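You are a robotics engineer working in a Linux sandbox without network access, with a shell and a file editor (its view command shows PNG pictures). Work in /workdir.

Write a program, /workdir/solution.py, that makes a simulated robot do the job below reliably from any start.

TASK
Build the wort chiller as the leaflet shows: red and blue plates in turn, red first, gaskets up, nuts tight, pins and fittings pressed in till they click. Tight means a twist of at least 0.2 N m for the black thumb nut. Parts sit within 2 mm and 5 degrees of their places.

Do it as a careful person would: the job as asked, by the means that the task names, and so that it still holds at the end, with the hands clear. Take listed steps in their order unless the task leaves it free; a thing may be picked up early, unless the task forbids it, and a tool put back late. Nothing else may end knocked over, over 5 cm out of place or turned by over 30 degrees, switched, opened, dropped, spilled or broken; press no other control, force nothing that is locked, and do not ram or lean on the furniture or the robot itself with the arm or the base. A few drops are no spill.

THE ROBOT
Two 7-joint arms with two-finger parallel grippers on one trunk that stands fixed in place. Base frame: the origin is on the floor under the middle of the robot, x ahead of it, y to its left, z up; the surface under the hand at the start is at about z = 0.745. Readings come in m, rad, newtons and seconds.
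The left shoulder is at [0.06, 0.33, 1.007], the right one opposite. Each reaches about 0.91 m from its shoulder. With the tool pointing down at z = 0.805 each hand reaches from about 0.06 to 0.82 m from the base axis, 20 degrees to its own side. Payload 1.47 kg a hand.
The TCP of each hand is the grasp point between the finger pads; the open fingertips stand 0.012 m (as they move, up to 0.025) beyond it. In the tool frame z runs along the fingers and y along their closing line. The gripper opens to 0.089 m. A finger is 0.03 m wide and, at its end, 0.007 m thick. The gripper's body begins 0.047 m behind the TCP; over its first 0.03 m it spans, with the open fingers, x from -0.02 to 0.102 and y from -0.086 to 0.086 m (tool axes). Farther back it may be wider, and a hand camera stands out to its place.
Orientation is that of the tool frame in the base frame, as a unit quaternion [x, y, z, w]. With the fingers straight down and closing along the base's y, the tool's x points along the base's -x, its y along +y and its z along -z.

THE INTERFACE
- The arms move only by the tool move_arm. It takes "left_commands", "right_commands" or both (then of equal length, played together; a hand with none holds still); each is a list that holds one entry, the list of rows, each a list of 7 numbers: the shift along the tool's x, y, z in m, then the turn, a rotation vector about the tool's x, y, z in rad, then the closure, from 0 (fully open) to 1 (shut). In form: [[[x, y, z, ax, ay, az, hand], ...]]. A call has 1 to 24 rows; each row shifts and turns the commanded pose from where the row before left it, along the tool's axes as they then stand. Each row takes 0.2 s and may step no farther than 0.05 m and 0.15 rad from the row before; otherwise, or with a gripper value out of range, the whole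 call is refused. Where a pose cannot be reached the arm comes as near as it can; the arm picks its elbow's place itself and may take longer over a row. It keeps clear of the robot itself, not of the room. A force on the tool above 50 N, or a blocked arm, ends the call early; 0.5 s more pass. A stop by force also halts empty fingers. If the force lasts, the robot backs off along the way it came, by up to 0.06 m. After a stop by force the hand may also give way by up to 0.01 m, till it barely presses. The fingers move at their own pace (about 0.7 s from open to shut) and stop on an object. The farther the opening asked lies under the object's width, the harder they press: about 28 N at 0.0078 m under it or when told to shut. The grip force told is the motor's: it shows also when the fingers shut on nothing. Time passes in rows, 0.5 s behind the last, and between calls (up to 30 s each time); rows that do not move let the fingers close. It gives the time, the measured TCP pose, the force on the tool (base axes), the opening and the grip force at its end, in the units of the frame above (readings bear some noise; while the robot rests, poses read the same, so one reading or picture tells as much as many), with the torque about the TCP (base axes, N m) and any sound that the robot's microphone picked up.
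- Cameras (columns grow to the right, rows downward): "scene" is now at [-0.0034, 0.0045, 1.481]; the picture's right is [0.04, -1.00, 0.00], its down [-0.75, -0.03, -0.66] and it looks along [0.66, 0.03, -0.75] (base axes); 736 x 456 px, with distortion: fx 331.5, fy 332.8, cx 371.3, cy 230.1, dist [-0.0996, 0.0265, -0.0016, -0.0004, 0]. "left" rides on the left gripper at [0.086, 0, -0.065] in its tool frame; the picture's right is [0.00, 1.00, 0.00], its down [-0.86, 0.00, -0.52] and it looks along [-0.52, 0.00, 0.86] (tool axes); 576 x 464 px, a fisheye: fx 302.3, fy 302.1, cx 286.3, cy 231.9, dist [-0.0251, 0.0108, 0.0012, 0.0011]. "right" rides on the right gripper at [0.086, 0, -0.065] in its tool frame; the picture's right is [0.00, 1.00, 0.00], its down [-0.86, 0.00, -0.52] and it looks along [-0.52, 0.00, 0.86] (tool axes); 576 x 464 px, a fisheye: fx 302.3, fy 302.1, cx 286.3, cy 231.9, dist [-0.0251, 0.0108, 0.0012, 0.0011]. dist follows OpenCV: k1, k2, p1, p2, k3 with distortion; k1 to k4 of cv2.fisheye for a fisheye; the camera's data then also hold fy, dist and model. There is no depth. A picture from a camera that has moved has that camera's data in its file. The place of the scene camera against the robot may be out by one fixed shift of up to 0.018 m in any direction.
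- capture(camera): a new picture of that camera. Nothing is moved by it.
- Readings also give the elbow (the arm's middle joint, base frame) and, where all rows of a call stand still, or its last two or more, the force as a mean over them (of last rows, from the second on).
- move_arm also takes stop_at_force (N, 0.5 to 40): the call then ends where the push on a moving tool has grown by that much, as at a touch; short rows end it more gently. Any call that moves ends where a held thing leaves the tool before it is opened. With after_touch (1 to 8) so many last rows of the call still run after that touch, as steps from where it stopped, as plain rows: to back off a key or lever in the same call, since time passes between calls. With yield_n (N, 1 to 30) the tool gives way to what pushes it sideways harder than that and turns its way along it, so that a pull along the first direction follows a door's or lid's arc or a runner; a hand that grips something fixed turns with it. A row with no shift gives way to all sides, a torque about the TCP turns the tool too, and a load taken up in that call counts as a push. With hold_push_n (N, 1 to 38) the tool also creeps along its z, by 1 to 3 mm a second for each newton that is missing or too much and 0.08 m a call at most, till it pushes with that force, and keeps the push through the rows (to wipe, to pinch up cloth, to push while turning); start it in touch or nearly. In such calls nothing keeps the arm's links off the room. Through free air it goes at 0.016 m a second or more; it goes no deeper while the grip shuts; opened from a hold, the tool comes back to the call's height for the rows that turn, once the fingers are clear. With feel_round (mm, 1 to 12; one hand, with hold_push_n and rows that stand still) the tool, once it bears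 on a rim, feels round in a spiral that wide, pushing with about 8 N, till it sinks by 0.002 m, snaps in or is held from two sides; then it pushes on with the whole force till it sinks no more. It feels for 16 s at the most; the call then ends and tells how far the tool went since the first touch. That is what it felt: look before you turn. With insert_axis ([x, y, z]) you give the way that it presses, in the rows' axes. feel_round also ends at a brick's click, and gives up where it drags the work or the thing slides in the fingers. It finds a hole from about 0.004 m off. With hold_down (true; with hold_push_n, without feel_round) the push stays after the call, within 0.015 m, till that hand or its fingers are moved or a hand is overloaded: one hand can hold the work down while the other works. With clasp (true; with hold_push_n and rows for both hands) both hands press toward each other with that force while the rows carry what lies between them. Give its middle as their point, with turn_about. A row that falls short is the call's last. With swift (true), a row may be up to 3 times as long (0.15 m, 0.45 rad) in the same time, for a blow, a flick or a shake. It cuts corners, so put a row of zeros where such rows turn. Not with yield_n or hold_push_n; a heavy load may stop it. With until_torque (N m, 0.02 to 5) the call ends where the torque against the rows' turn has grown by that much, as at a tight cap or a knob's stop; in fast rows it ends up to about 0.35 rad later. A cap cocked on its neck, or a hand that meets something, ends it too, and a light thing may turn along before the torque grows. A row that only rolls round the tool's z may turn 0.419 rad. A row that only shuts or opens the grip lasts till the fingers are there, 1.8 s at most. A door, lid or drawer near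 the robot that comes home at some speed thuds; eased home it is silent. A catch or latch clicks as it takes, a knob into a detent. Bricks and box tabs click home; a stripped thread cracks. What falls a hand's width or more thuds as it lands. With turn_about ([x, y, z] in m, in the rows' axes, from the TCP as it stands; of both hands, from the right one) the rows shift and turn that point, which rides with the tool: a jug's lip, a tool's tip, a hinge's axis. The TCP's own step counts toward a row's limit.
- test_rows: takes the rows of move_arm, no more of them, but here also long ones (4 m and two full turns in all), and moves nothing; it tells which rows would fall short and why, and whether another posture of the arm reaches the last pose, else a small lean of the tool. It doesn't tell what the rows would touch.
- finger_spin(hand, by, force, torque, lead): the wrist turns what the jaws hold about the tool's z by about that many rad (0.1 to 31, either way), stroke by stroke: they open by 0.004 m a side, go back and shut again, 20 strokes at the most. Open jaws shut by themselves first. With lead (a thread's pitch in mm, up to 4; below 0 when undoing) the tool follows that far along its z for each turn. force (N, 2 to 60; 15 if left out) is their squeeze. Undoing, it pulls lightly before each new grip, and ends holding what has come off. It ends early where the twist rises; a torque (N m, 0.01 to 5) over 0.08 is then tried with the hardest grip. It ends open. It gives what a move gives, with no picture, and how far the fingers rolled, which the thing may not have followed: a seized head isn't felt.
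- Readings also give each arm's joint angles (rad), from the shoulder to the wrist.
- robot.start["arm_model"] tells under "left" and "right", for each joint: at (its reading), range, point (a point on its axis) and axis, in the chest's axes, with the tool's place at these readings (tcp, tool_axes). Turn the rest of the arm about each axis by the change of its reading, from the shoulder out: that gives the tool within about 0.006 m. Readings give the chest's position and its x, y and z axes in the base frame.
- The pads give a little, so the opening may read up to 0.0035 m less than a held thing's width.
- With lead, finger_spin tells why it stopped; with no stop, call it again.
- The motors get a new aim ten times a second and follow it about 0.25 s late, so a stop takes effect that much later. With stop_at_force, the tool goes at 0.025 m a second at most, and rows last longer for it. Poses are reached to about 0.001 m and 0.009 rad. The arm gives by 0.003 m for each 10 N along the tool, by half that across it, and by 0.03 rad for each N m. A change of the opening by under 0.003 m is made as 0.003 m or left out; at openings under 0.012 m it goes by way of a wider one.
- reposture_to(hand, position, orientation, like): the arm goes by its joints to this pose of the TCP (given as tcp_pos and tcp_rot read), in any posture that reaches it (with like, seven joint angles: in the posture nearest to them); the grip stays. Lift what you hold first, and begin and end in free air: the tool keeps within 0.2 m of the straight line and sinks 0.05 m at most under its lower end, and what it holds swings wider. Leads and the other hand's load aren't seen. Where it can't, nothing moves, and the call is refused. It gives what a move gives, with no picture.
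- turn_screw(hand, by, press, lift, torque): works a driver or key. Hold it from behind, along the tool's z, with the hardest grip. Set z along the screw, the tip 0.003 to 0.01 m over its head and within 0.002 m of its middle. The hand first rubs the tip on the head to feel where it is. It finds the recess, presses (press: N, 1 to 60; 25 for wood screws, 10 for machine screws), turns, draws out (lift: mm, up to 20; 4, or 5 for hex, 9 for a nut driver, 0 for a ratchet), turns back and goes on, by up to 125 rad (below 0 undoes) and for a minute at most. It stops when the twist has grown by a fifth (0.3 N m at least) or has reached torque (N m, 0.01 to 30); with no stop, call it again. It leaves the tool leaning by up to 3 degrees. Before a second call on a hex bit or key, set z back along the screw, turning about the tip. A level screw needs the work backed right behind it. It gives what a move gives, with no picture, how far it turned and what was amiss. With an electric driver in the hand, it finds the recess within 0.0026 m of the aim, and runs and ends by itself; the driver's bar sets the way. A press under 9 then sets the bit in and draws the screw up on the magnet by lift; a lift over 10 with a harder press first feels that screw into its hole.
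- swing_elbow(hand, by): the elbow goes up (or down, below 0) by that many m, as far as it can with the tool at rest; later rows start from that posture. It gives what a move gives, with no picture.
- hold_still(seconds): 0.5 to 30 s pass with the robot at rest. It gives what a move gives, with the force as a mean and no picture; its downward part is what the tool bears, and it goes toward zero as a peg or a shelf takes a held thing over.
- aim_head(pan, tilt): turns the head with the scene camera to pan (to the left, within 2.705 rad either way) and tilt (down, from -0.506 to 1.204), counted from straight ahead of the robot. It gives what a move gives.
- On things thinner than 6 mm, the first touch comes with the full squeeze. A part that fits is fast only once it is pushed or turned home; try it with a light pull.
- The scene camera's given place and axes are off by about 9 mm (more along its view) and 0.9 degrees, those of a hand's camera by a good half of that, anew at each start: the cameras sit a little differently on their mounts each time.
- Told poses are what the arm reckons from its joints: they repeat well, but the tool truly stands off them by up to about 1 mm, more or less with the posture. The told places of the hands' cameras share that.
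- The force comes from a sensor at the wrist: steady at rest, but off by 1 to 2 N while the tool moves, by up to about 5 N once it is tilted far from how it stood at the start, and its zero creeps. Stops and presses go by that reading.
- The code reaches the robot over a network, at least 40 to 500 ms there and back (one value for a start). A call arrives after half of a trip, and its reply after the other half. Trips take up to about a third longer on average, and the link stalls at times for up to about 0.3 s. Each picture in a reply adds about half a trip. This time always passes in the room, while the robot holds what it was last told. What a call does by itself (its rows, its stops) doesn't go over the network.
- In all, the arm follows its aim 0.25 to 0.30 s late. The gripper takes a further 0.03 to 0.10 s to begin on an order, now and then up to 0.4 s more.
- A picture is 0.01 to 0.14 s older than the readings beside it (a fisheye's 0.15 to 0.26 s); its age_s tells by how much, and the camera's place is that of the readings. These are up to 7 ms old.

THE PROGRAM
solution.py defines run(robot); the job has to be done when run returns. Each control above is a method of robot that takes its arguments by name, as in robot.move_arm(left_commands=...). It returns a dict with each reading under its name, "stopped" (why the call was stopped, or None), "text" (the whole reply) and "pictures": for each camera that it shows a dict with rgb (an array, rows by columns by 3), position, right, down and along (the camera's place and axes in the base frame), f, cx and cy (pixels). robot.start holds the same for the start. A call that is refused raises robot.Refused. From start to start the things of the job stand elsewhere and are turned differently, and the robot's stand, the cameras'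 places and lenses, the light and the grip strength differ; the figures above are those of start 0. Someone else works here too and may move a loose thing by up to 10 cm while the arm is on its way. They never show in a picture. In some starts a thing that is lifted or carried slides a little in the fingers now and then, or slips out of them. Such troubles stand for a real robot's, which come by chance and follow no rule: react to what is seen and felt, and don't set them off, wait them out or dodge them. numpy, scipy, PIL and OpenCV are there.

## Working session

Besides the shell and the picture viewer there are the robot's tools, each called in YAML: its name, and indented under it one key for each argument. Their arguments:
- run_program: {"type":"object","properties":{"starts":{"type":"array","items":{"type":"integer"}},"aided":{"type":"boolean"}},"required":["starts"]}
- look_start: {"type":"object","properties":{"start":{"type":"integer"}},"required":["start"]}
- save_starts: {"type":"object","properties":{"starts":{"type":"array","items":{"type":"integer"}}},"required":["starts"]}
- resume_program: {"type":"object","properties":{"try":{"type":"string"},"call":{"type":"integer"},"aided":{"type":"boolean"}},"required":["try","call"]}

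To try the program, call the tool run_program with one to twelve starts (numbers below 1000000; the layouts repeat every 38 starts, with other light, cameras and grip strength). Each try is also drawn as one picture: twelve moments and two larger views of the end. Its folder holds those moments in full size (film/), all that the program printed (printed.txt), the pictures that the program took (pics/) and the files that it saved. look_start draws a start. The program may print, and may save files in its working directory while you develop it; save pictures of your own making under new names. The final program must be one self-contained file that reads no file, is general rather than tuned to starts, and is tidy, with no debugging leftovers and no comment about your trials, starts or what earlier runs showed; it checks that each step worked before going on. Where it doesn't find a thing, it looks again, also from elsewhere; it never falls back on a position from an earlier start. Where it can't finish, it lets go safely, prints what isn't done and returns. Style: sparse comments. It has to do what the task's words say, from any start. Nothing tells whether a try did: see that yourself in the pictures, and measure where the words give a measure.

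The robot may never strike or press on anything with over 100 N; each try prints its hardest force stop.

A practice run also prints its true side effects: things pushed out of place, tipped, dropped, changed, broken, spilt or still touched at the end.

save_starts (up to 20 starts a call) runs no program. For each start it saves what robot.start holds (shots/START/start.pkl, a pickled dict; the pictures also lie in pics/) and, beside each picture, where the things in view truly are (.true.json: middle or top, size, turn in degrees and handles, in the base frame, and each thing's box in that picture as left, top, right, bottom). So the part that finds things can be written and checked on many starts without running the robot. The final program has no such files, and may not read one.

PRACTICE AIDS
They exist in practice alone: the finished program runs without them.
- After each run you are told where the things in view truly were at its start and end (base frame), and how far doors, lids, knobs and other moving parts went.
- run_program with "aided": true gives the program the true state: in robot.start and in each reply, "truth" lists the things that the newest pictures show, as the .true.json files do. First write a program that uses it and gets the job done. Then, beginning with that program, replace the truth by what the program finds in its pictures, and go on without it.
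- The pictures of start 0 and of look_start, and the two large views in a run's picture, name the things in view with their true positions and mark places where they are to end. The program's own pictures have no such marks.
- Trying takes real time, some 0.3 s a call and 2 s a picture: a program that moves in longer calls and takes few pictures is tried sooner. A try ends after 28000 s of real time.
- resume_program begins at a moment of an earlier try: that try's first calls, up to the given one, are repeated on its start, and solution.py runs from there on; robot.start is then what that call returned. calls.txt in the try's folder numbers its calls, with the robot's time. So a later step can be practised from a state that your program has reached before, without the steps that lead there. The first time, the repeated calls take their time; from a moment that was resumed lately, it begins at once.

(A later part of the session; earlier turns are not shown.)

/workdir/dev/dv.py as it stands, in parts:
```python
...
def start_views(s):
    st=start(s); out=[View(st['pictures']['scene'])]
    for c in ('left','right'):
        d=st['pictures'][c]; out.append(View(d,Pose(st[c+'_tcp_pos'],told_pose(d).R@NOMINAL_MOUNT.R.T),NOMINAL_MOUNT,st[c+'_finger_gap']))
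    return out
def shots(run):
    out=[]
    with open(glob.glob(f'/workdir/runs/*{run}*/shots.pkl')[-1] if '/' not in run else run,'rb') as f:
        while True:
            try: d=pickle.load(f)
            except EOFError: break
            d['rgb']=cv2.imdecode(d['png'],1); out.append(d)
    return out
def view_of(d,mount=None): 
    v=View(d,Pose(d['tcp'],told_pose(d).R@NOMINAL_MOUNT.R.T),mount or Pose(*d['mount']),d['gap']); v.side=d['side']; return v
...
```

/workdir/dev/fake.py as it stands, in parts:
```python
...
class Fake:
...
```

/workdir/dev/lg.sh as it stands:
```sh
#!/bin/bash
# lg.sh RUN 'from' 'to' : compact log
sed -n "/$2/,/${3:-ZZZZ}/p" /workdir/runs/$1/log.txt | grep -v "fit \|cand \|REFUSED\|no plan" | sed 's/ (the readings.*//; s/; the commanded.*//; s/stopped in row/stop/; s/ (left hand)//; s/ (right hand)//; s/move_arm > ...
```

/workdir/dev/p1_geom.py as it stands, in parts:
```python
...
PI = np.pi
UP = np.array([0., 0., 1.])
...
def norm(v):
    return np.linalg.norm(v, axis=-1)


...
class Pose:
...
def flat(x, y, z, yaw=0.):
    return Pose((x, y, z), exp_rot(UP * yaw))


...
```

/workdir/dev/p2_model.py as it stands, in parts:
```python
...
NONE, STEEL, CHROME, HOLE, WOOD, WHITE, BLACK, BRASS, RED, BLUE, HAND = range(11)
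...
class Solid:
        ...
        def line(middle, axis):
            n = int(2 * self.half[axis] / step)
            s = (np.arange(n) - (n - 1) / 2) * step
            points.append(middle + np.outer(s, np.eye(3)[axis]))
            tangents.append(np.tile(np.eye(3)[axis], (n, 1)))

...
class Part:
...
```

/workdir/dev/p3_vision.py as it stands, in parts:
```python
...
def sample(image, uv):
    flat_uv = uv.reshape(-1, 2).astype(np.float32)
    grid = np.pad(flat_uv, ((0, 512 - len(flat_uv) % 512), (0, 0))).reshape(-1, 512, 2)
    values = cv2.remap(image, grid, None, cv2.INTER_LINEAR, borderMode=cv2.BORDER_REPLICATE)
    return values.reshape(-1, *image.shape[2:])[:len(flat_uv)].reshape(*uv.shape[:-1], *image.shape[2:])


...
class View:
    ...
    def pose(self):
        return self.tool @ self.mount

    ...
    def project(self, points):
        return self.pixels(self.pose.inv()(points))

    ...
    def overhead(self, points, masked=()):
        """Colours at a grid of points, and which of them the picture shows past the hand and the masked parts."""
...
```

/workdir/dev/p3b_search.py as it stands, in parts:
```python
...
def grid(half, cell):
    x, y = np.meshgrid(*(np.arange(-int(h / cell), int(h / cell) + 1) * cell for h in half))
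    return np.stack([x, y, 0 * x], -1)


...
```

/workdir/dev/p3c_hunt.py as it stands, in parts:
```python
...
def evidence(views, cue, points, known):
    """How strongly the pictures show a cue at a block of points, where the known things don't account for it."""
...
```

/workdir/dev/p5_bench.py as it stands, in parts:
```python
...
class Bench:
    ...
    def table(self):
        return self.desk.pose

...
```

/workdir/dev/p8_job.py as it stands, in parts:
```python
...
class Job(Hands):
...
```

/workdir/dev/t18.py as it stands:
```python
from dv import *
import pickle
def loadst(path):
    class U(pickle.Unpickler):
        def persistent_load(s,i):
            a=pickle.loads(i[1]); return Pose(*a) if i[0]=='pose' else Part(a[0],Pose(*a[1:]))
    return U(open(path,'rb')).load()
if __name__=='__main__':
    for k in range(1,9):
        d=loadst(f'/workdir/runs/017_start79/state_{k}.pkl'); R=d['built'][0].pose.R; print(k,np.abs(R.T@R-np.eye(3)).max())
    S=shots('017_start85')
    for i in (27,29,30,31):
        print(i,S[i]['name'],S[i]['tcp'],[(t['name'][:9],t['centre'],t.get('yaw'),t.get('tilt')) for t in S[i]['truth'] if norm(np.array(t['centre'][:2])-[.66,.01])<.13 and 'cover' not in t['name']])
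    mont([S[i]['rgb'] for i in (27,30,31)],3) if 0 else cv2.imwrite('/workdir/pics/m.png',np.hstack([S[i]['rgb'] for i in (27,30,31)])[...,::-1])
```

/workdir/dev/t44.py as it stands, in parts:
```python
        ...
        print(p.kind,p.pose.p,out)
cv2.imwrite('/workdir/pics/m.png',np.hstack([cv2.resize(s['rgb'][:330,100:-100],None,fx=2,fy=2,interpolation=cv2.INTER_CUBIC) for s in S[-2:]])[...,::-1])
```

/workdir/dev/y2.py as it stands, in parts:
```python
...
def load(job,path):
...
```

run_program:
  starts: [50,87,37,51]

```text
start 50: the program ran to its end; ended at 186 s after 140 calls; force stops 0; side effects: none; picture: runs/025_start50/film.png
truly, at the start (base frame, m): chiller base middle [0.61, 0.017, 0.789], turned -81.0 degrees; red chiller plate middle [0.769, 0.123, 0.762], turned 1.0 degrees; blue chiller plate middle [0.625, -0.176, 0.762], turned -1.0 degrees; red chiller plate middle [0.767, 0.293, 0.762], turned 1.0 degrees; blue chiller plate middle [0.768, 0.208, 0.762], turned 1.0 degrees; red chiller plate middle [0.622, -0.346, 0.762], turned -1.0 degrees; blue chiller plate middle [0.62, -0.431, 0.762], turned -1.0 degrees; red chiller plate middle [0.624, -0.261, 0.762], turned -1.0 degrees; blue chiller plate middle [0.766, 0.378, 0.762], turned 1.0 degrees; chiller cover plate middle [0.786, -0.28, 0.762], turned -94.0 degrees; brass guide pin middle [0.648, 0.296, 0.779], turned -90.0 degrees; brass guide pin middle [0.648, 0.241, 0.779], turned -90.0 degrees; black thumb nut middle [0.552, 0.322, 0.753], turned -82.0 degrees; black thumb nut middle [0.543, 0.27, 0.753], turned -106.0 degrees; black thumb nut middle [0.582, 0.207, 0.753], turned -91.0 degrees; black thumb nut middle [0.576, 0.154, 0.753], turned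 -99.0 degrees
truly, at the end (base frame, m): chiller base middle [0.61, 0.017, 0.789], turned -81.0 degrees; red chiller plate middle [0.769, 0.123, 0.762], turned 1.0 degrees; blue chiller plate middle [0.625, -0.176, 0.762], turned -1.0 degrees; red chiller plate middle [0.767, 0.293, 0.762], turned 1.0 degrees; blue chiller plate middle [0.768, 0.208, 0.762], turned 1.0 degrees; red chiller plate middle [0.622, -0.346, 0.762], turned -1.0 degrees; blue chiller plate middle [0.62, -0.431, 0.762], turned -1.0 degrees; red chiller plate middle [0.624, -0.261, 0.762], turned -1.0 degrees; blue chiller plate middle [0.766, 0.378, 0.762], turned 1.0 degrees; chiller cover plate middle [0.786, -0.28, 0.762], turned -94.0 degrees; brass guide pin middle [0.601, 0.081, 0.785], turned -96.0 degrees; brass guide pin middle [0.62, -0.048, 0.785], turned -97.0 degrees; black thumb nut middle [0.552, 0.322, 0.753], turned -82.0 degrees; black thumb nut middle [0.543, 0.27, 0.753], turned -106.0 degrees; black thumb nut middle [0.582, 0.207, 0.753], turned -91.0 degrees; black thumb nut middle [0.576, 0.154, 0.753], turned -99.0 degrees
ALL DONE t 179

start 87: the program ran to its end; ended at 170 s after 132 calls; force stops 0; side effects: none; picture: runs/025_start87/film.png
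truly, at the start (base frame, m): chiller base middle [0.488, -0.484, 0.789], turned -98.0 degrees; red chiller plate middle [0.674, -0.394, 0.762], turned -45.0 degrees; blue chiller plate middle [0.336, -0.569, 0.762], turned -50.0 degrees; red chiller plate middle [0.795, -0.275, 0.762], turned -45.0 degrees; blue chiller plate middle [0.735, -0.335, 0.762], turned -45.0 degrees; red chiller plate middle [0.206, -0.678, 0.762], turned -50.0 degrees; blue chiller plate middle [0.141, -0.733, 0.762], turned -50.0 degrees; red chiller plate middle [0.271, -0.624, 0.762], turned -50.0 degrees; blue chiller plate middle [0.856, -0.215, 0.762], turned -45.0 degrees; chiller cover plate middle [0.366, -0.748, 0.762], turned -138.0 degrees; brass guide pin middle [0.639, -0.257, 0.779], turned -143.0 degrees; brass guide pin middle [0.595, -0.291, 0.779], turned -143.0 degrees; black thumb nut middle [0.62, -0.153, 0.753], turned -151.0 degrees; black thumb nut middle [0.666, -0.208, 0.753], turned -126.0 degrees; black thumb nut middle [0.551, -0.229, 0.753], turned -141.0 degrees; black thumb nut middle [0.507, -0.262, 0.753], turned -103.0 degrees
truly, at the end (base frame, m): chiller base middle [0.488, -0.484, 0.789], turned -98.0 degrees; red chiller plate middle [0.674, -0.394, 0.762], turned -45.0 degrees; blue chiller plate middle [0.336, -0.569, 0.762], turned -50.0 degrees; red chiller plate middle [0.795, -0.275, 0.762], turned -45.0 degrees; blue chiller plate middle [0.735, -0.335, 0.762], turned -45.0 degrees; red chiller plate middle [0.206, -0.678, 0.762], turned -50.0 degrees; blue chiller plate middle [0.141, -0.733, 0.762], turned -50.0 degrees; red chiller plate middle [0.271, -0.624, 0.762], turned -50.0 degrees; blue chiller plate middle [0.856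, -0.215, 0.762], turned -45.0 degrees; chiller cover plate middle [0.366, -0.748, 0.762], turned -138.0 degrees; brass guide pin middle [0.479, -0.549, 0.785], turned -142.0 degrees; brass guide pin middle [0.496, -0.419, 0.785], turned -143.0 degrees; black thumb nut middle [0.62, -0.153, 0.753], turned -151.0 degrees; black thumb nut middle [0.666, -0.208, 0.753], turned -126.0 degrees; black thumb nut middle [0.551, -0.229, 0.753], turned -141.0 degrees; black thumb nut middle [0.507, -0.262, 0.753], turned -103.0 degrees
ALL DONE t 165

start 37: the program ran to its end; ended at 224 s after 139 calls; force stops 0; side effects: none; picture: runs/025_start37/film.png
truly, at the start (base frame, m): chiller base middle [0.664, 0.022, 0.789], turned -94.0 degrees; red chiller plate middle [0.771, 0.217, 0.762], turned 4.0 degrees; blue chiller plate middle [0.629, -0.162, 0.762], turned 0.0 degrees; red chiller plate middle [0.759, 0.387, 0.762], turned 4.0 degrees; blue chiller plate middle [0.765, 0.302, 0.762], turned 4.0 degrees; red chiller plate middle [0.629, -0.332, 0.762], turned 0.0 degrees; blue chiller plate middle [0.629, -0.417, 0.762], turned 0.0 degrees; red chiller plate middle [0.629, -0.247, 0.762], turned 0.0 degrees; blue chiller plate middle [0.753, 0.472, 0.762], turned 4.0 degrees; chiller cover plate middle [0.796, -0.245, 0.762], turned -97.0 degrees; brass guide pin middle [0.634, 0.291, 0.779], turned -97.0 degrees; brass guide pin middle [0.627, 0.236, 0.779], turned -97.0 degrees; black thumb nut middle [0.538, 0.329, 0.753], turned -95.0 degrees; black thumb nut middle [0.535, 0.27, 0.753], turned -95.0 degrees; black thumb nut middle [0.555, 0.224, 0.753], turned -103.0 degrees; black thumb nut middle [0.541, 0.139, 0.753],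 turned -76.0 degrees
truly, at the end (base frame, m): chiller base middle [0.664, 0.022, 0.789], turned -94.0 degrees; red chiller plate middle [0.771, 0.217, 0.762], turned 4.0 degrees; blue chiller plate middle [0.629, -0.162, 0.762], turned 0.0 degrees; red chiller plate middle [0.759, 0.387, 0.762], turned 4.0 degrees; blue chiller plate middle [0.765, 0.302, 0.762], turned 4.0 degrees; red chiller plate middle [0.629, -0.332, 0.762], turned 0.0 degrees; blue chiller plate middle [0.629, -0.417, 0.762], turned 0.0 degrees; red chiller plate middle [0.629, -0.247, 0.762], turned 0.0 degrees; blue chiller plate middle [0.753, 0.472, 0.762], turned 4.0 degrees; chiller cover plate middle [0.796, -0.245, 0.762], turned -97.0 degrees; brass guide pin middle [0.66, -0.043, 0.785], turned -94.0 degrees; brass guide pin middle [0.669, 0.087, 0.785], turned -94.0 degrees; black thumb nut middle [0.538, 0.329, 0.753], turned -95.0 degrees; black thumb nut middle [0.535, 0.27, 0.753], turned -95.0 degrees; black thumb nut middle [0.555, 0.224, 0.753], turned -103.0 degrees; black thumb nut middle [0.541, 0.139, 0.753], turned -76.0 degrees
ALL DONE t 216

start 51: the program ran to its end; ended at 186 s after 138 calls; force stops 0; side effects: none; picture: runs/025_start51/film.png
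truly, at the start (base frame, m): chiller base middle [0.61, 0.003, 0.789], turned -102.0 degrees; red chiller plate middle [0.756, 0.204, 0.762], turned -5.0 degrees; blue chiller plate middle [0.633, -0.177, 0.762], turned 3.0 degrees; red chiller plate middle [0.772, 0.373, 0.762], turned -5.0 degrees; blue chiller plate middle [0.764, 0.289, 0.762], turned -5.0 degrees; red chiller plate middle [0.643, -0.347, 0.762], turned 3.0 degrees; blue chiller plate middle [0.648, -0.432, 0.762], turned 3.0 degrees; red chiller plate middle [0.638, -0.262, 0.762], turned 3.0 degrees; blue chiller plate middle [0.779, 0.458, 0.762], turned -5.0 degrees; chiller cover plate middle [0.8, -0.196, 0.762], turned -86.0 degrees; brass guide pin middle [0.633, 0.308, 0.779], turned -95.0 degrees; brass guide pin middle [0.628, 0.254, 0.779], turned -95.0 degrees; black thumb nut middle [0.55, 0.339, 0.753], turned -65.0 degrees; black thumb nut middle [0.557, 0.287, 0.753], turned -93.0 degrees; black thumb nut middle [0.544, 0.212, 0.753], turned -85.0 degrees; black thumb nut middle [0.542, 0.155, 0.753], turned -90.0 degrees
truly, at the end (base frame, m): chiller base middle [0.61, 0.003, 0.789], turned -102.0 degrees; red chiller plate middle [0.756, 0.204, 0.762], turned -5.0 degrees; blue chiller plate middle [0.633, -0.177, 0.762], turned 3.0 degrees; red chiller plate middle [0.772, 0.373, 0.762], turned -5.0 degrees; blue chiller plate middle [0.764, 0.289, 0.762], turned -5.0 degrees; red chiller plate middle [0.643, -0.347, 0.762], turned 3.0 degrees; blue chiller plate middle [0.648, -0.432, 0.762], turned 3.0 degrees; red chiller plate middle [0.638, -0.262, 0.762], turned 3.0 degrees; blue chiller plate middle [0.779, 0.458, 0.762], turned -5.0 degrees; chiller cover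 plate middle [0.8, -0.196, 0.762], turned -86.0 degrees; brass guide pin middle [0.624, 0.066, 0.785], turned -87.0 degrees; brass guide pin middle [0.596, -0.061, 0.785], turned -103.0 degrees; black thumb nut middle [0.55, 0.339, 0.753], turned -65.0 degrees; black thumb nut middle [0.557, 0.287, 0.753], turned -93.0 degrees; black thumb nut middle [0.544, 0.212, 0.753], turned -85.0 degrees; black thumb nut middle [0.542, 0.155, 0.753], turned -90.0 degrees
ALL DONE t 180
```

```bash
cd /workdir/dev; for r in /workdir/runs/025_*; do echo $r; grep "press:\|release\|went since\|touch z" $r/log.txt | cut -c1-230; done; cat /tmp/t12.txt
```

```text
/workdir/runs/025_start37
   press: 72.8(0,0,-1.4) 72.8(-2,1,3.5) 72.6(-2,1,8.0) 68.9(1,0,6.1)* 68.4(-0,1,10.2)* 68.4(-1,1,14.1)* 68.4(2,0,0.3)*
   release: off [-0.1  0.4  0.4] F[ 1.4  0.  -2.1]
   touch z 92.723640347408
   press: 93.3(-0,0,3.0) 93.2(-0,0,7.7) 93.2(-1,0,11.6) 93.2(-1,1,15.5) 93.2(-1,0,18.7) 93.1(-1,-0,23.5) 93.1(-1,0,27.0) 93.1(-2,1,30.8) 93.2(-0,-0,3.0)
   press: 73.1(0,0,-1.7) 73.1(-1,1,3.2) 73.0(-2,0,7.3) 70.1(-0,0,6.3)* 69.2(1,-1,8.7)* 69.2(-1,0,12.7)* 69.2(-1,0,17.3)* 69.2(2,-0,1.7)*
   release: off [ 0.2 -0.1  0.8] F[ 1.3 -0.7  0.7]
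   touch z 92.37454316823424
   press: 93.2(-0,1,4.0) 93.2(-1,1,7.0) 93.1(-0,1,10.8) 93.1(-0,0,14.1) 93.1(-1,2,18.8) 93.1(-1,1,22.0) 93.1(-1,0,25.2) 93.1(-1,1,28.5) 93.1(-1,0,32.6) 93.3(-1,0,4.6)
/workdir/runs/025_start50
   press: 70.4(0,-0,-6.5) 70.6(-2,0,1.1) 68.8(-3,1,5.8)* 68.1(-0,0,7.2)* 68.1(-1,1,11.6)* 68.0(-2,1,16.8)* 68.1(0,0,-2.4)*
   release: off [0.3 0.1 0.5] F[ 2.8 -1.4 -5.9]
   touch z 92.4255151794885
   press: 92.7(-1,0,2.9) 92.6(-1,0,7.6) 92.6(-1,1,11.1) 92.5(-1,1,14.6) 92.5(-1,1,20.0) 92.6(-1,0,23.3) 92.5(-2,1,28.6) 92.5(-1,1,31.9) 92.7(-1,1,4.5)
   press: 71.2(1,-0,-6.3) 71.2(-1,1,0.9) 71.1(-3,2,5.8) 69.1(0,-0,5.9)* 68.5(-1,-0,9.0)* 68.5(0,0,12.4)* 68.5(-1,1,17.4)* 68.5(1,-1,-2.3)*
   release: off [0.2 0.1 0.8] F[ 1.  -1.6 -7.6]
   touch z 92.06389023173145
   press: 92.8(-0,0,0.4) 92.7(-0,0,3.4) 92.6(-0,0,7.8) 92.5(-1,0,11.0) 92.5(-1,0,14.0) 92.5(-1,1,18.3) 92.5(-1,1,21.0) 92.4(-1,1,25.8) 92.4(-2,2,29.3) 92.4(-2,2,33.5) 92.5(-0,0,2.9)
/workdir/runs/025_start51
   press: 72.1(0,0,-2.2) 72.1(-2,1,2.8) 71.9(-3,1,7.7) 68.9(-2,1,7.6) 67.4(-0,0,9.9)* 67.4(-1,1,14.5)* 67.4(2,0,0.2)*
   release: off [ 0.5 -0.1  0.8] F[ 0.8 -0.1 -2.5]
   touch z 91.60907155078613
   press: 92.1(-0,0,3.1) 92.0(-1,1,7.6) 92.0(-1,0,11.4) 92.0(-1,1,16.4) 92.0(-1,1,19.7) 91.8(-1,1,24.3) 91.8(-1,1,27.8) 91.8(-1,1,32.6) 91.8(-0,1,5.0)
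   press: 72.1(0,-0,-2.4) 72.1(-2,1,2.6) 71.9(-2,2,7.2) 70.9(-1,1,9.0) 67.2(2,-1,7.4)* 67.2(-1,0,13.1)* 67.2(-0,0,16.2)* 67.2(-0,0,2.1)*
   release: off [ 0.4 -0.2  0.5] F[ 1.8 -1.2 -2.6]
   touch z 91.45932262483758
   press: 92.1(-0,0,3.0) 92.1(-0,1,7.1) 92.0(-1,0,10.4) 92.0(-0,0,15.1) 91.8(-1,1,19.4) 91.8(-1,1,22.3) 91.8(-0,0,26.2) 91.7(-0,1,29.5) 91.7(-1,1,33.1) 91.8(-0,0,4.0)
/workdir/runs/025_start87
   press: 69.9(3,0,-5.9)* 69.9(-1,0,1.9)* 68.4(-1,2,5.2)* 67.9(-1,0,9.7)* 67.9(0,0,14.6)* 68.0(3,0,-4.3)*
   release: off [0.4 0.2 0.9] F[ 3.  -0.4 -6.4]
   touch z 91.85905168665509
   press: 92.6(0,0,-0.4) 92.2(-0,0,4.3) 92.0(-1,0,10.8) 92.0(-0,0,15.4) 92.1(-1,1,21.6) 92.1(-1,1,25.5) 92.0(-2,1,30.8) 92.2(-1,0,2.6)
   press: 70.8(1,0,-7.1) 70.9(-1,1,1.1) 68.3(-2,2,5.0)* 67.5(-1,2,8.2)* 67.5(-2,2,14.1)* 67.5(1,0,-2.8)*
   release: off [0.5 0.1 0.7] F[-0.3  0.9 -5.8]
   touch z 91.43818389704217
   press: 92.0(0,0,-0.8) 91.9(0,0,4.9) 91.9(0,-0,9.4) 91.8(0,0,14.2) 91.8(-1,0,20.7) 91.8(-0,0,24.7) 91.8(-2,1,31.2) 92.0(0,0,2.7)
0 TR6 2/14s
1  1/9s
2  1/8s
3 TL9 3/9s
4 plL8/2*x0z-2 1/10s
5  2/8s
6  2/8s
7  1/6s
8  1/8s
9  4/19s
10 TL6 3/13s
11 plR30/2x44z-6 1/7s
12  2/8s
13  1/6s
14 TR2 2/11s
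15 TR4 2/11s
16  2/8s
17  2/9s
18 TR9 2/14s
19  1/6s
20  3/9s
21 plL8/2*x0z-2 coR22/0 1/7s
22  1/5s
23  2/9s
24  2/8s
25 TR2 2/9s
26  1/7s
27 plL8/2*x0z-2 TR2 2/10s
28  1/7s
29  2/8s
30 TR4 2/12s
31  3/9s
32  2/8s
33 TL9 1/9s
34 TR2 TL4 1/10s
35  1/6s
36 TR9 3/14s
37 plL30/2x0z-6 1/7s
```

```bash
cd /workdir/dev
cat drops.py; grep -n "drop 104" -A14 /workdir/runs/022_start2[2346]/log.txt | grep "DROP\|search\|enter" | cut -c1-170; for r in 22 23 24 26; do ./lg.sh 022_start$r 'drop 104' 'drop 105' | grep "search\|enter\|sweep\|RESC" | head -24 | cut -c1-90; echo; done
```

```text
from t18 import *
NAME={'nut':'black thumb nut','pin':'brass guide pin','red fitting':'red chiller connector','blue fitting':'blue chiller connector','thermometer':'wort thermometer','cover':'chiller cover plate','red plate':'red chiller plate','blue plate':'blue chiller plate'}
def cases(runs=None):
    out=[]
    for run in runs or sorted(glob.glob('/workdir/runs/020_*')):
        S=shots(run+'/shots.pkl'); f=open(run+'/drops.pkl','rb')
        while True:
            try: N,kind,fr,place,a,b=pickle.load(f)
            except EOFError: break
            st=loadst(f'{run}/state_{N}.pkl'); things=st['loose']+st['built']+st['fixed']
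            tr={tuple(t['centre']):t for d in S[a:b] for t in d['truth'] if t['name']==NAME[kind]}
            old=[c['truth'] for c in out if c['run']==run[-3:] and c['kind']==kind and c['truth']]
            new=[t for t in tr.values() if all(norm(np.array(t['centre'][:2])-p.pose.p[:2])>.004 or abs(t['foot_top_z'][0]-p.pose.p[2])>.003 for p in things if p.kind==kind) and all(norm(np.array(t['centre'])-o['centre'])>.003 for o in old)]
            t=min(new,key=lambda t:norm(np.array(t['centre'][:2])-place[:2]),default=None)
            out.append(dict(run=run[-3:],N=N,kind=kind,f=fr,place=place,views=[view_of(d) for d in S[a:b]],things=things,table=st['table'],truth=t,st=st))
    return out
if __name__=='__main__':
    C=cases()
    for kind in ('pin','thermometer','nut','fitting','plate','cover'):
        print(kind,'; '.join('%s/%d '%(c['run'],c['N']%100)+('z%.0f t%s d%.0f'%((c['truth']['centre'][2]-.745)*1e3,c['truth']['tilt'],1e3*norm(c['place'][:2]-c['truth']['centre'][:2])) if c['truth'] else 'none') for c in C if kind in c['kind']))
    def tile(c,half):
        p=np.array(c['truth']['centre']) if c['truth'] else np.r_[c['place'][:2],.75]
        v=max(c['views'],key=lambda v:v.shows(p)[0]-norm(v.pose.p-p)); u=np.clip(v.project(p).astype(int),0,v.size)
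        im=np.pad((255*(v.data['rgb']/255.)**.8).astype(np.uint8),((half,half),(half,half),(0,0))); return im[u[1]:u[1]+2*half,u[0]:u[0]+2*half]
    L=[c for c in C if 'plate' in c['kind']]; mont([tile(c,135) for c in L],6,labels=['%s/%d %s'%(c['run'],c['N']%100,c['kind'][0]) for c in L])
    L=[c for c in C if c['kind'] in ('pin','thermometer')]+[c for c in C if 'fitting' in c['kind']][:18]; mont([tile(c,50) for c in L],8,'/workdir/pics/n.png',labels=['%s/%d'%(c['run'],c['N']%100) for c in L],scale=2)
/workdir/runs/022_start22/log.txt-226-   DROP at [0.6435 0.1188 0.8819] lean 0 call 450
/workdir/runs/022_start22/log.txt-229-   search [0.644 0.118 0.882] ['thermometer'] shot 95 call 455
/workdir/runs/022_start23/log.txt-1010-   DROP at [0.6413 0.08   0.8819] lean 0 call 1806
/workdir/runs/022_start23/log.txt-1013-   search [0.641 0.081 0.882] ['thermometer'] shot 336 call 1811
/workdir/runs/022_start24/log.txt-140-   DROP at [0.6104 0.0872 0.8829] lean 0 call 300
/workdir/runs/022_start24/log.txt-142-   search [0.61  0.086 0.882] ['thermometer'] shot 58 call 305
/workdir/runs/022_start26/log.txt-1390-   DROP at [0.6387 0.1299 0.8818] lean 0 call 2015
/workdir/runs/022_start26/log.txt-1393-   search [0.638 0.129 0.882] ['thermometer', 'nut', 'blue fitting'] shot 385 call 2020
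 search [0.644 0.118 0.882] ['thermometer'] shot 95 call 455
 sweep_again 0 ['thermometer'] shot 98 call 465
 search [0.656 0.164 0.779] ['thermometer'] shot 108 call 502
 enter thermometer [0.6023 0.1494 0.7558] yaw -90 tilt 180 stray
 search [0.816 0.041 0.764] ['thermometer'] shot 113 call 531
 sweep_again 0.5 ['thermometer'] shot 116 call 541
 search [0.655 0.165 0.778] ['thermometer'] shot 125 call 574
 search [ 0.536 -0.279 0.848] ['thermometer'] shot 128 call 584
 search [ 0.904 -0.182 0.765] ['thermometer'] shot 131 call 595
 enter thermometer [ 1.005 -0.0549 0.7583] yaw 92 tilt 58 stray

 search [0.641 0.081 0.882] ['thermometer'] shot 336 call 1811
 enter thermometer [0.7503 0.0668 0.7548] yaw 90 tilt 180 stray
 search [ 0.726 -0.351 0.764] ['thermometer'] shot 341 call 1843
 sweep_again 0.5 ['thermometer'] shot 344 call 1853
 search [0.624 0.192 0.778] ['thermometer'] shot 353 call 1884
 search [ 0.726 -0.363 0.745] ['thermometer'] shot 356 call 1894
 enter thermometer [ 0.725 -0.365 0.758] yaw 74 tilt 57 stray
 RESCUED thermometer call 1921 tilt 0
 search [0.786 0.009 0.767] ['thermometer'] shot 362 call 1929
 enter thermometer [0.8951 0.0017 0.7584] yaw -154 tilt 58 stray

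 search [0.61 0.086 0.882] ['thermometer'] shot 58 call 305
 enter thermometer [0.6695 0.0686 0.7552] yaw -90 tilt 180 stray
 search [0.684 0.083 0.75 ] ['thermometer'] shot 61 call 321
 sweep_again -0.5 ['thermometer'] shot 64 call 331
 search [0.629 0.179 0.778] ['thermometer'] shot 73 call 364
 enter thermometer [0.6808 0.0794 0.7553] yaw 90 tilt 180 stray
 search [ 0.577 -0.111 0.764] ['thermometer'] shot 78 call 393
 sweep_again 0.5 ['thermometer'] shot 81 call 404
 search [0.629 0.178 0.778] ['thermometer'] shot 90 call 436
 search [ 0.819 -0.083 0.82 ] ['thermometer'] shot 93 call 446
 search [ 0.877 -0.243 0.77 ] ['thermometer'] shot 96 call 457
 sweep_again -0.5 ['thermometer'] shot 99 call 466
 search [0.629 0.179 0.778] ['thermometer'] shot 108 call 497
 search [ 0.569 -0.123 0.755] ['thermometer'] shot 111 call 507
 enter thermometer [ 0.5759 -0.1181 0.7604] yaw 1 tilt 91 stray
 search [ 0.817 -0.02 0.767] ['thermometer'] shot 116 call 537
 sweep_again 0.5 ['thermometer'] shot 119 call 549
 search [0.629 0.178 0.778] ['thermometer'] shot 128 call 580
 search [ 0.819 -0.083 0.818] ['thermometer'] shot 131 call 590
 search [ 0.877 -0.243 0.772] ['thermometer'] shot 134 call 601
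 sweep_again -0.5 ['thermometer'] shot 137 call 610
 search [0.629 0.179 0.778] ['thermometer'] shot 146 call 641
 search [0.824 0.155 0.818] ['thermometer'] shot 149 call 651
 enter thermometer [0.885 0.1029 0.7651] yaw -107 tilt 30 stray

 search [0.638 0.129 0.882] ['thermometer', 'nut', 'blue fitting'] shot 385 call 2020
 enter blue fitting [0.5787 0.1393 0.7532] yaw 99 tilt 90 stray
 sweep_again 0 ['thermometer', 'nut'] shot 388 call 2030
 search [0.637 0.151 0.778] ['thermometer', 'nut'] shot 398 call 2066
 search [0.859 0.218 0.785] ['thermometer', 'nut'] shot 401 call 2076
 search [ 0.889 -0.127 0.765] ['thermometer', 'nut'] shot 404 call 2085
 search [ 0.827 -0.506 0.756] ['thermometer', 'nut'] shot 407 call 2096
 search [0.738 0.142 0.815] ['thermometer', 'nut'] shot 410 call 2105
 search [0.756 0.52 0.765] ['thermometer', 'nut'] shot 413 call 2115
 search [0.664 0.526 0.756] ['thermometer', 'nut'] shot 413 call 2115
 search [ 0.581 -0.508 0.756] ['thermometer', 'nut'] shot 413 call 2115
 sweep_again 0.5 ['thermometer', 'nut'] shot 416 call 2129
 search [0.637 0.151 0.778] ['thermometer', 'nut'] shot 425 call 2160
 search [0.851 0.233 0.808] ['thermometer', 'nut'] shot 428 call 2170
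 search [ 0.526 -0.268 0.835] ['thermometer', 'nut'] shot 431 call 2179
 search [0.51 0.446 0.756] ['thermometer', 'nut'] shot 434 call 2190
 search [0.631 0.117 0.77 ] ['thermometer', 'nut'] shot 437 call 2200
 search [ 0.514 -0.275 0.855] ['thermometer', 'nut'] shot 440 call 2209
 search [ 0.902 -0.126 0.756] ['thermometer', 'nut'] shot 443 call 2219
 enter thermometer [0.9833 0.0113 0.7606] yaw -80 tilt 90 stray
 search [0.74 0.528 0.756] ['nut'] shot 446 call 2228
```

```bash
cd /workdir/dev; cat > t45.py <<'E'
from fake import *
class U(pickle.Unpickler):
    def persistent_load(s,i):
        a=pickle.loads(i[1])
        if i[0]=='pose': return Pose(*a)
        p=Part(a[0] if a[0]!='junk' else 'nut',Pose(*a[1:3])); p.level,p.stray=a[3:]; return p
def state(run,k,n):
    d=U(open(glob.glob(f'/workdir/runs/*{run}*/state_{k}.pkl')[0],'rb')).load(); J=Job(Fake(n%38)); J.desk,J.loose,J.built,J.fixed=d['desk'],d['loose'],d['built'],d['fixed']; J.arms=[a for a in J.arms if a.side in d['arms']]; return J
TOURS=[(22,98,(0.6023,0.1494)),(22,116,None),(23,344,(0.725,-0.365)),(24,64,(0.6808,0.0794)),(24,81,(.5759,-.1181)),(24,119,None),(26,388,None)]
def tours():
    for n,k,true in TOURS:
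        S=shots(f'022_start{n}'); J=state(f'022_start{n}',103,n); J.loose=[p for p in J.loose if p.kind!='thermometer']
        yield n,k,true,J,[view_of(d) for d in S[k:k+10]]
if __name__=='__main__':
    ims=[]
    for n,k,true,J,V in tours():
        pts=J.table(grid((0.3,0.53),0.0025))[None]+UP*0.008
        e=evidence(V,STEEL,pts,J.things)[0]; e=gaussian_filter(e,4)
        col=[v.overhead(pts[0]) for v in V]; w=np.array([s/norm(pts[0]-v.pose.p)**6 for (c,s),v in zip(col,V)]); rgb=(np.array([c for c,s in col])*w[...,None]).sum(0)/(w.sum(0)[...,None]+1e-9)
        im=np.hstack([rgb,np.dstack([np.clip(e*600,0,255)]*3)]).astype(np.uint8); ims.append(cv2.putText(np.ascontiguousarray(im),'%d/%d'%(n,k),(5,20),0,.6,(255,0,255),2))
    ims.append(0*ims[0]); cv2.imwrite('/workdir/pics/m.png',np.vstack([np.hstack(ims[:4]),np.hstack(ims[4:])])[...,::-1])
E
python t45.py
```

```text
(no output)
```

View /workdir/pics/m.png

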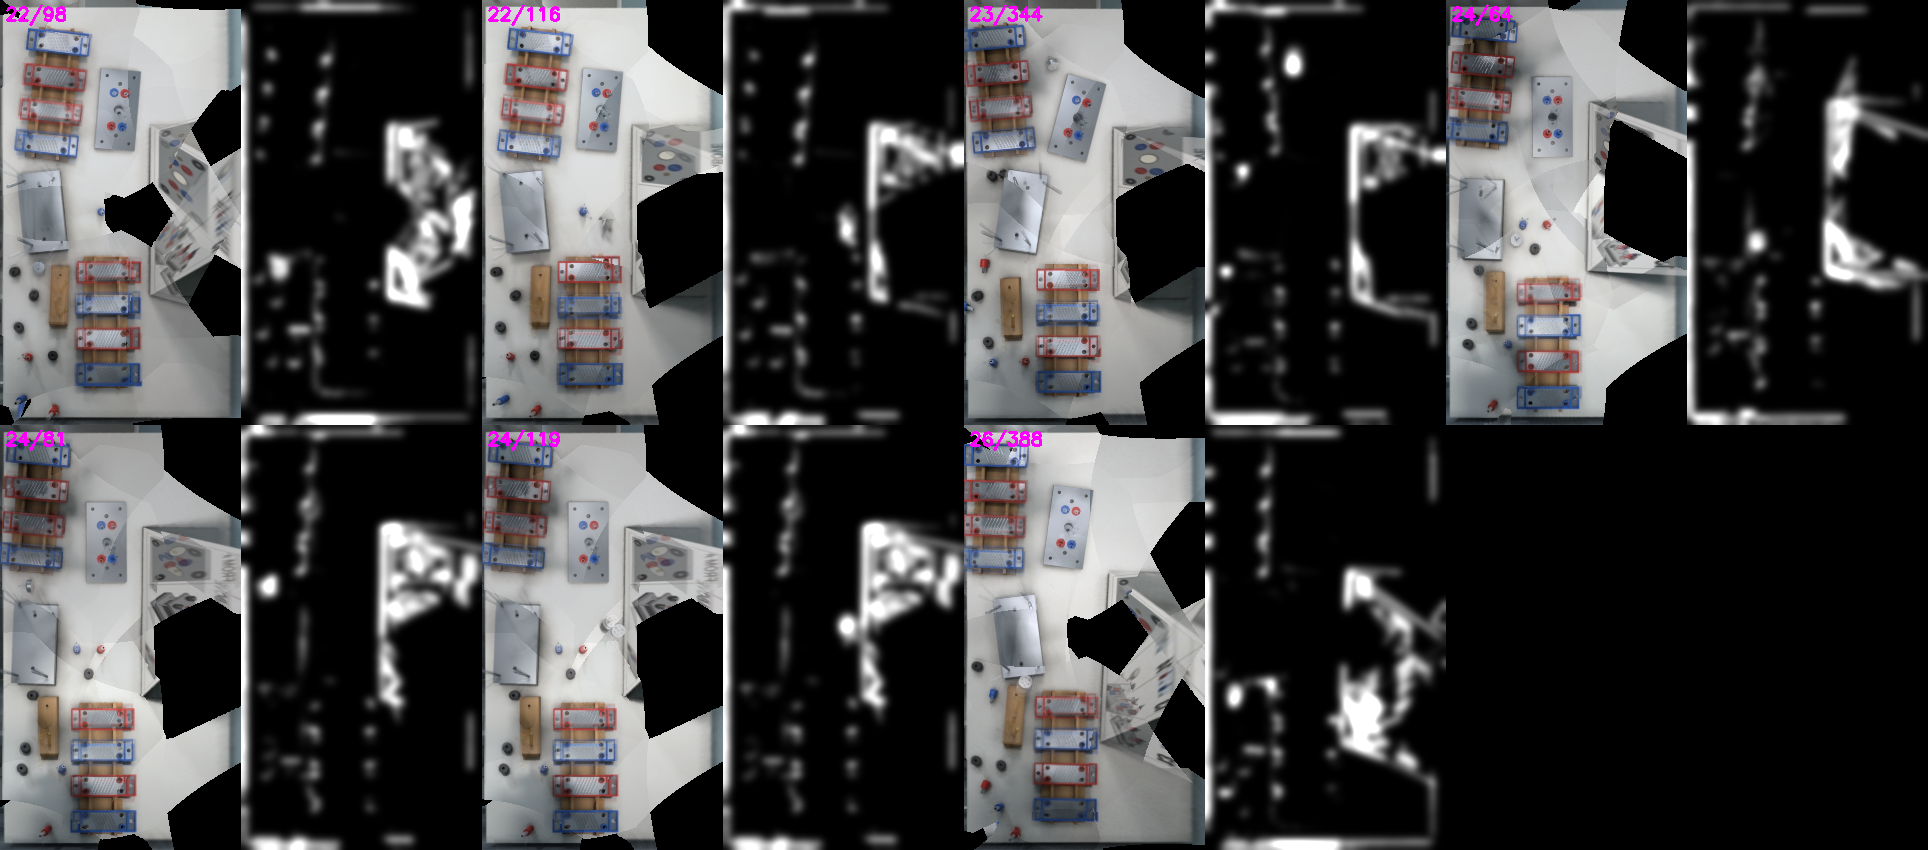

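```bash
cd /workdir/dev; cat > t46.py <<'E'
from dv import *
ims=[]
for n in range(38):
    V=start_views(n); T=flat(0.8,0.01,0.745) if n!=11 else flat(.573,-.562,0.745,-PI/4)
    pts=T(grid((0.35,0.13),0.0025)[...,[1,0,2]]*[-1,-1,0]+[0.07,0,0]); 
    v=V[0]; c=sample(v.rgb,v.project(pts)); im=np.ascontiguousarray(np.clip(255*(c/v.bright)**1*0.85,0,255).astype(np.uint8))
    h,w=im.shape[:2]; y=int(h/2+(0.07-0.065)/0.0025); cv2.line(im,(w//2-100,y),(w//2+100,y),(255,0,255),1)
    ims.append(cv2.putText(im,str(n),(3,15),0,.5,(255,0,0),2))
while len(ims)%5: ims.append(0*ims[0])
cv2.imwrite('/workdir/pics/m.png',np.vstack([np.hstack(ims[i:i+5]) for i in range(0,len(ims),5)])[...,::-1])
E
python t46.py
```

```text
(no output)
```

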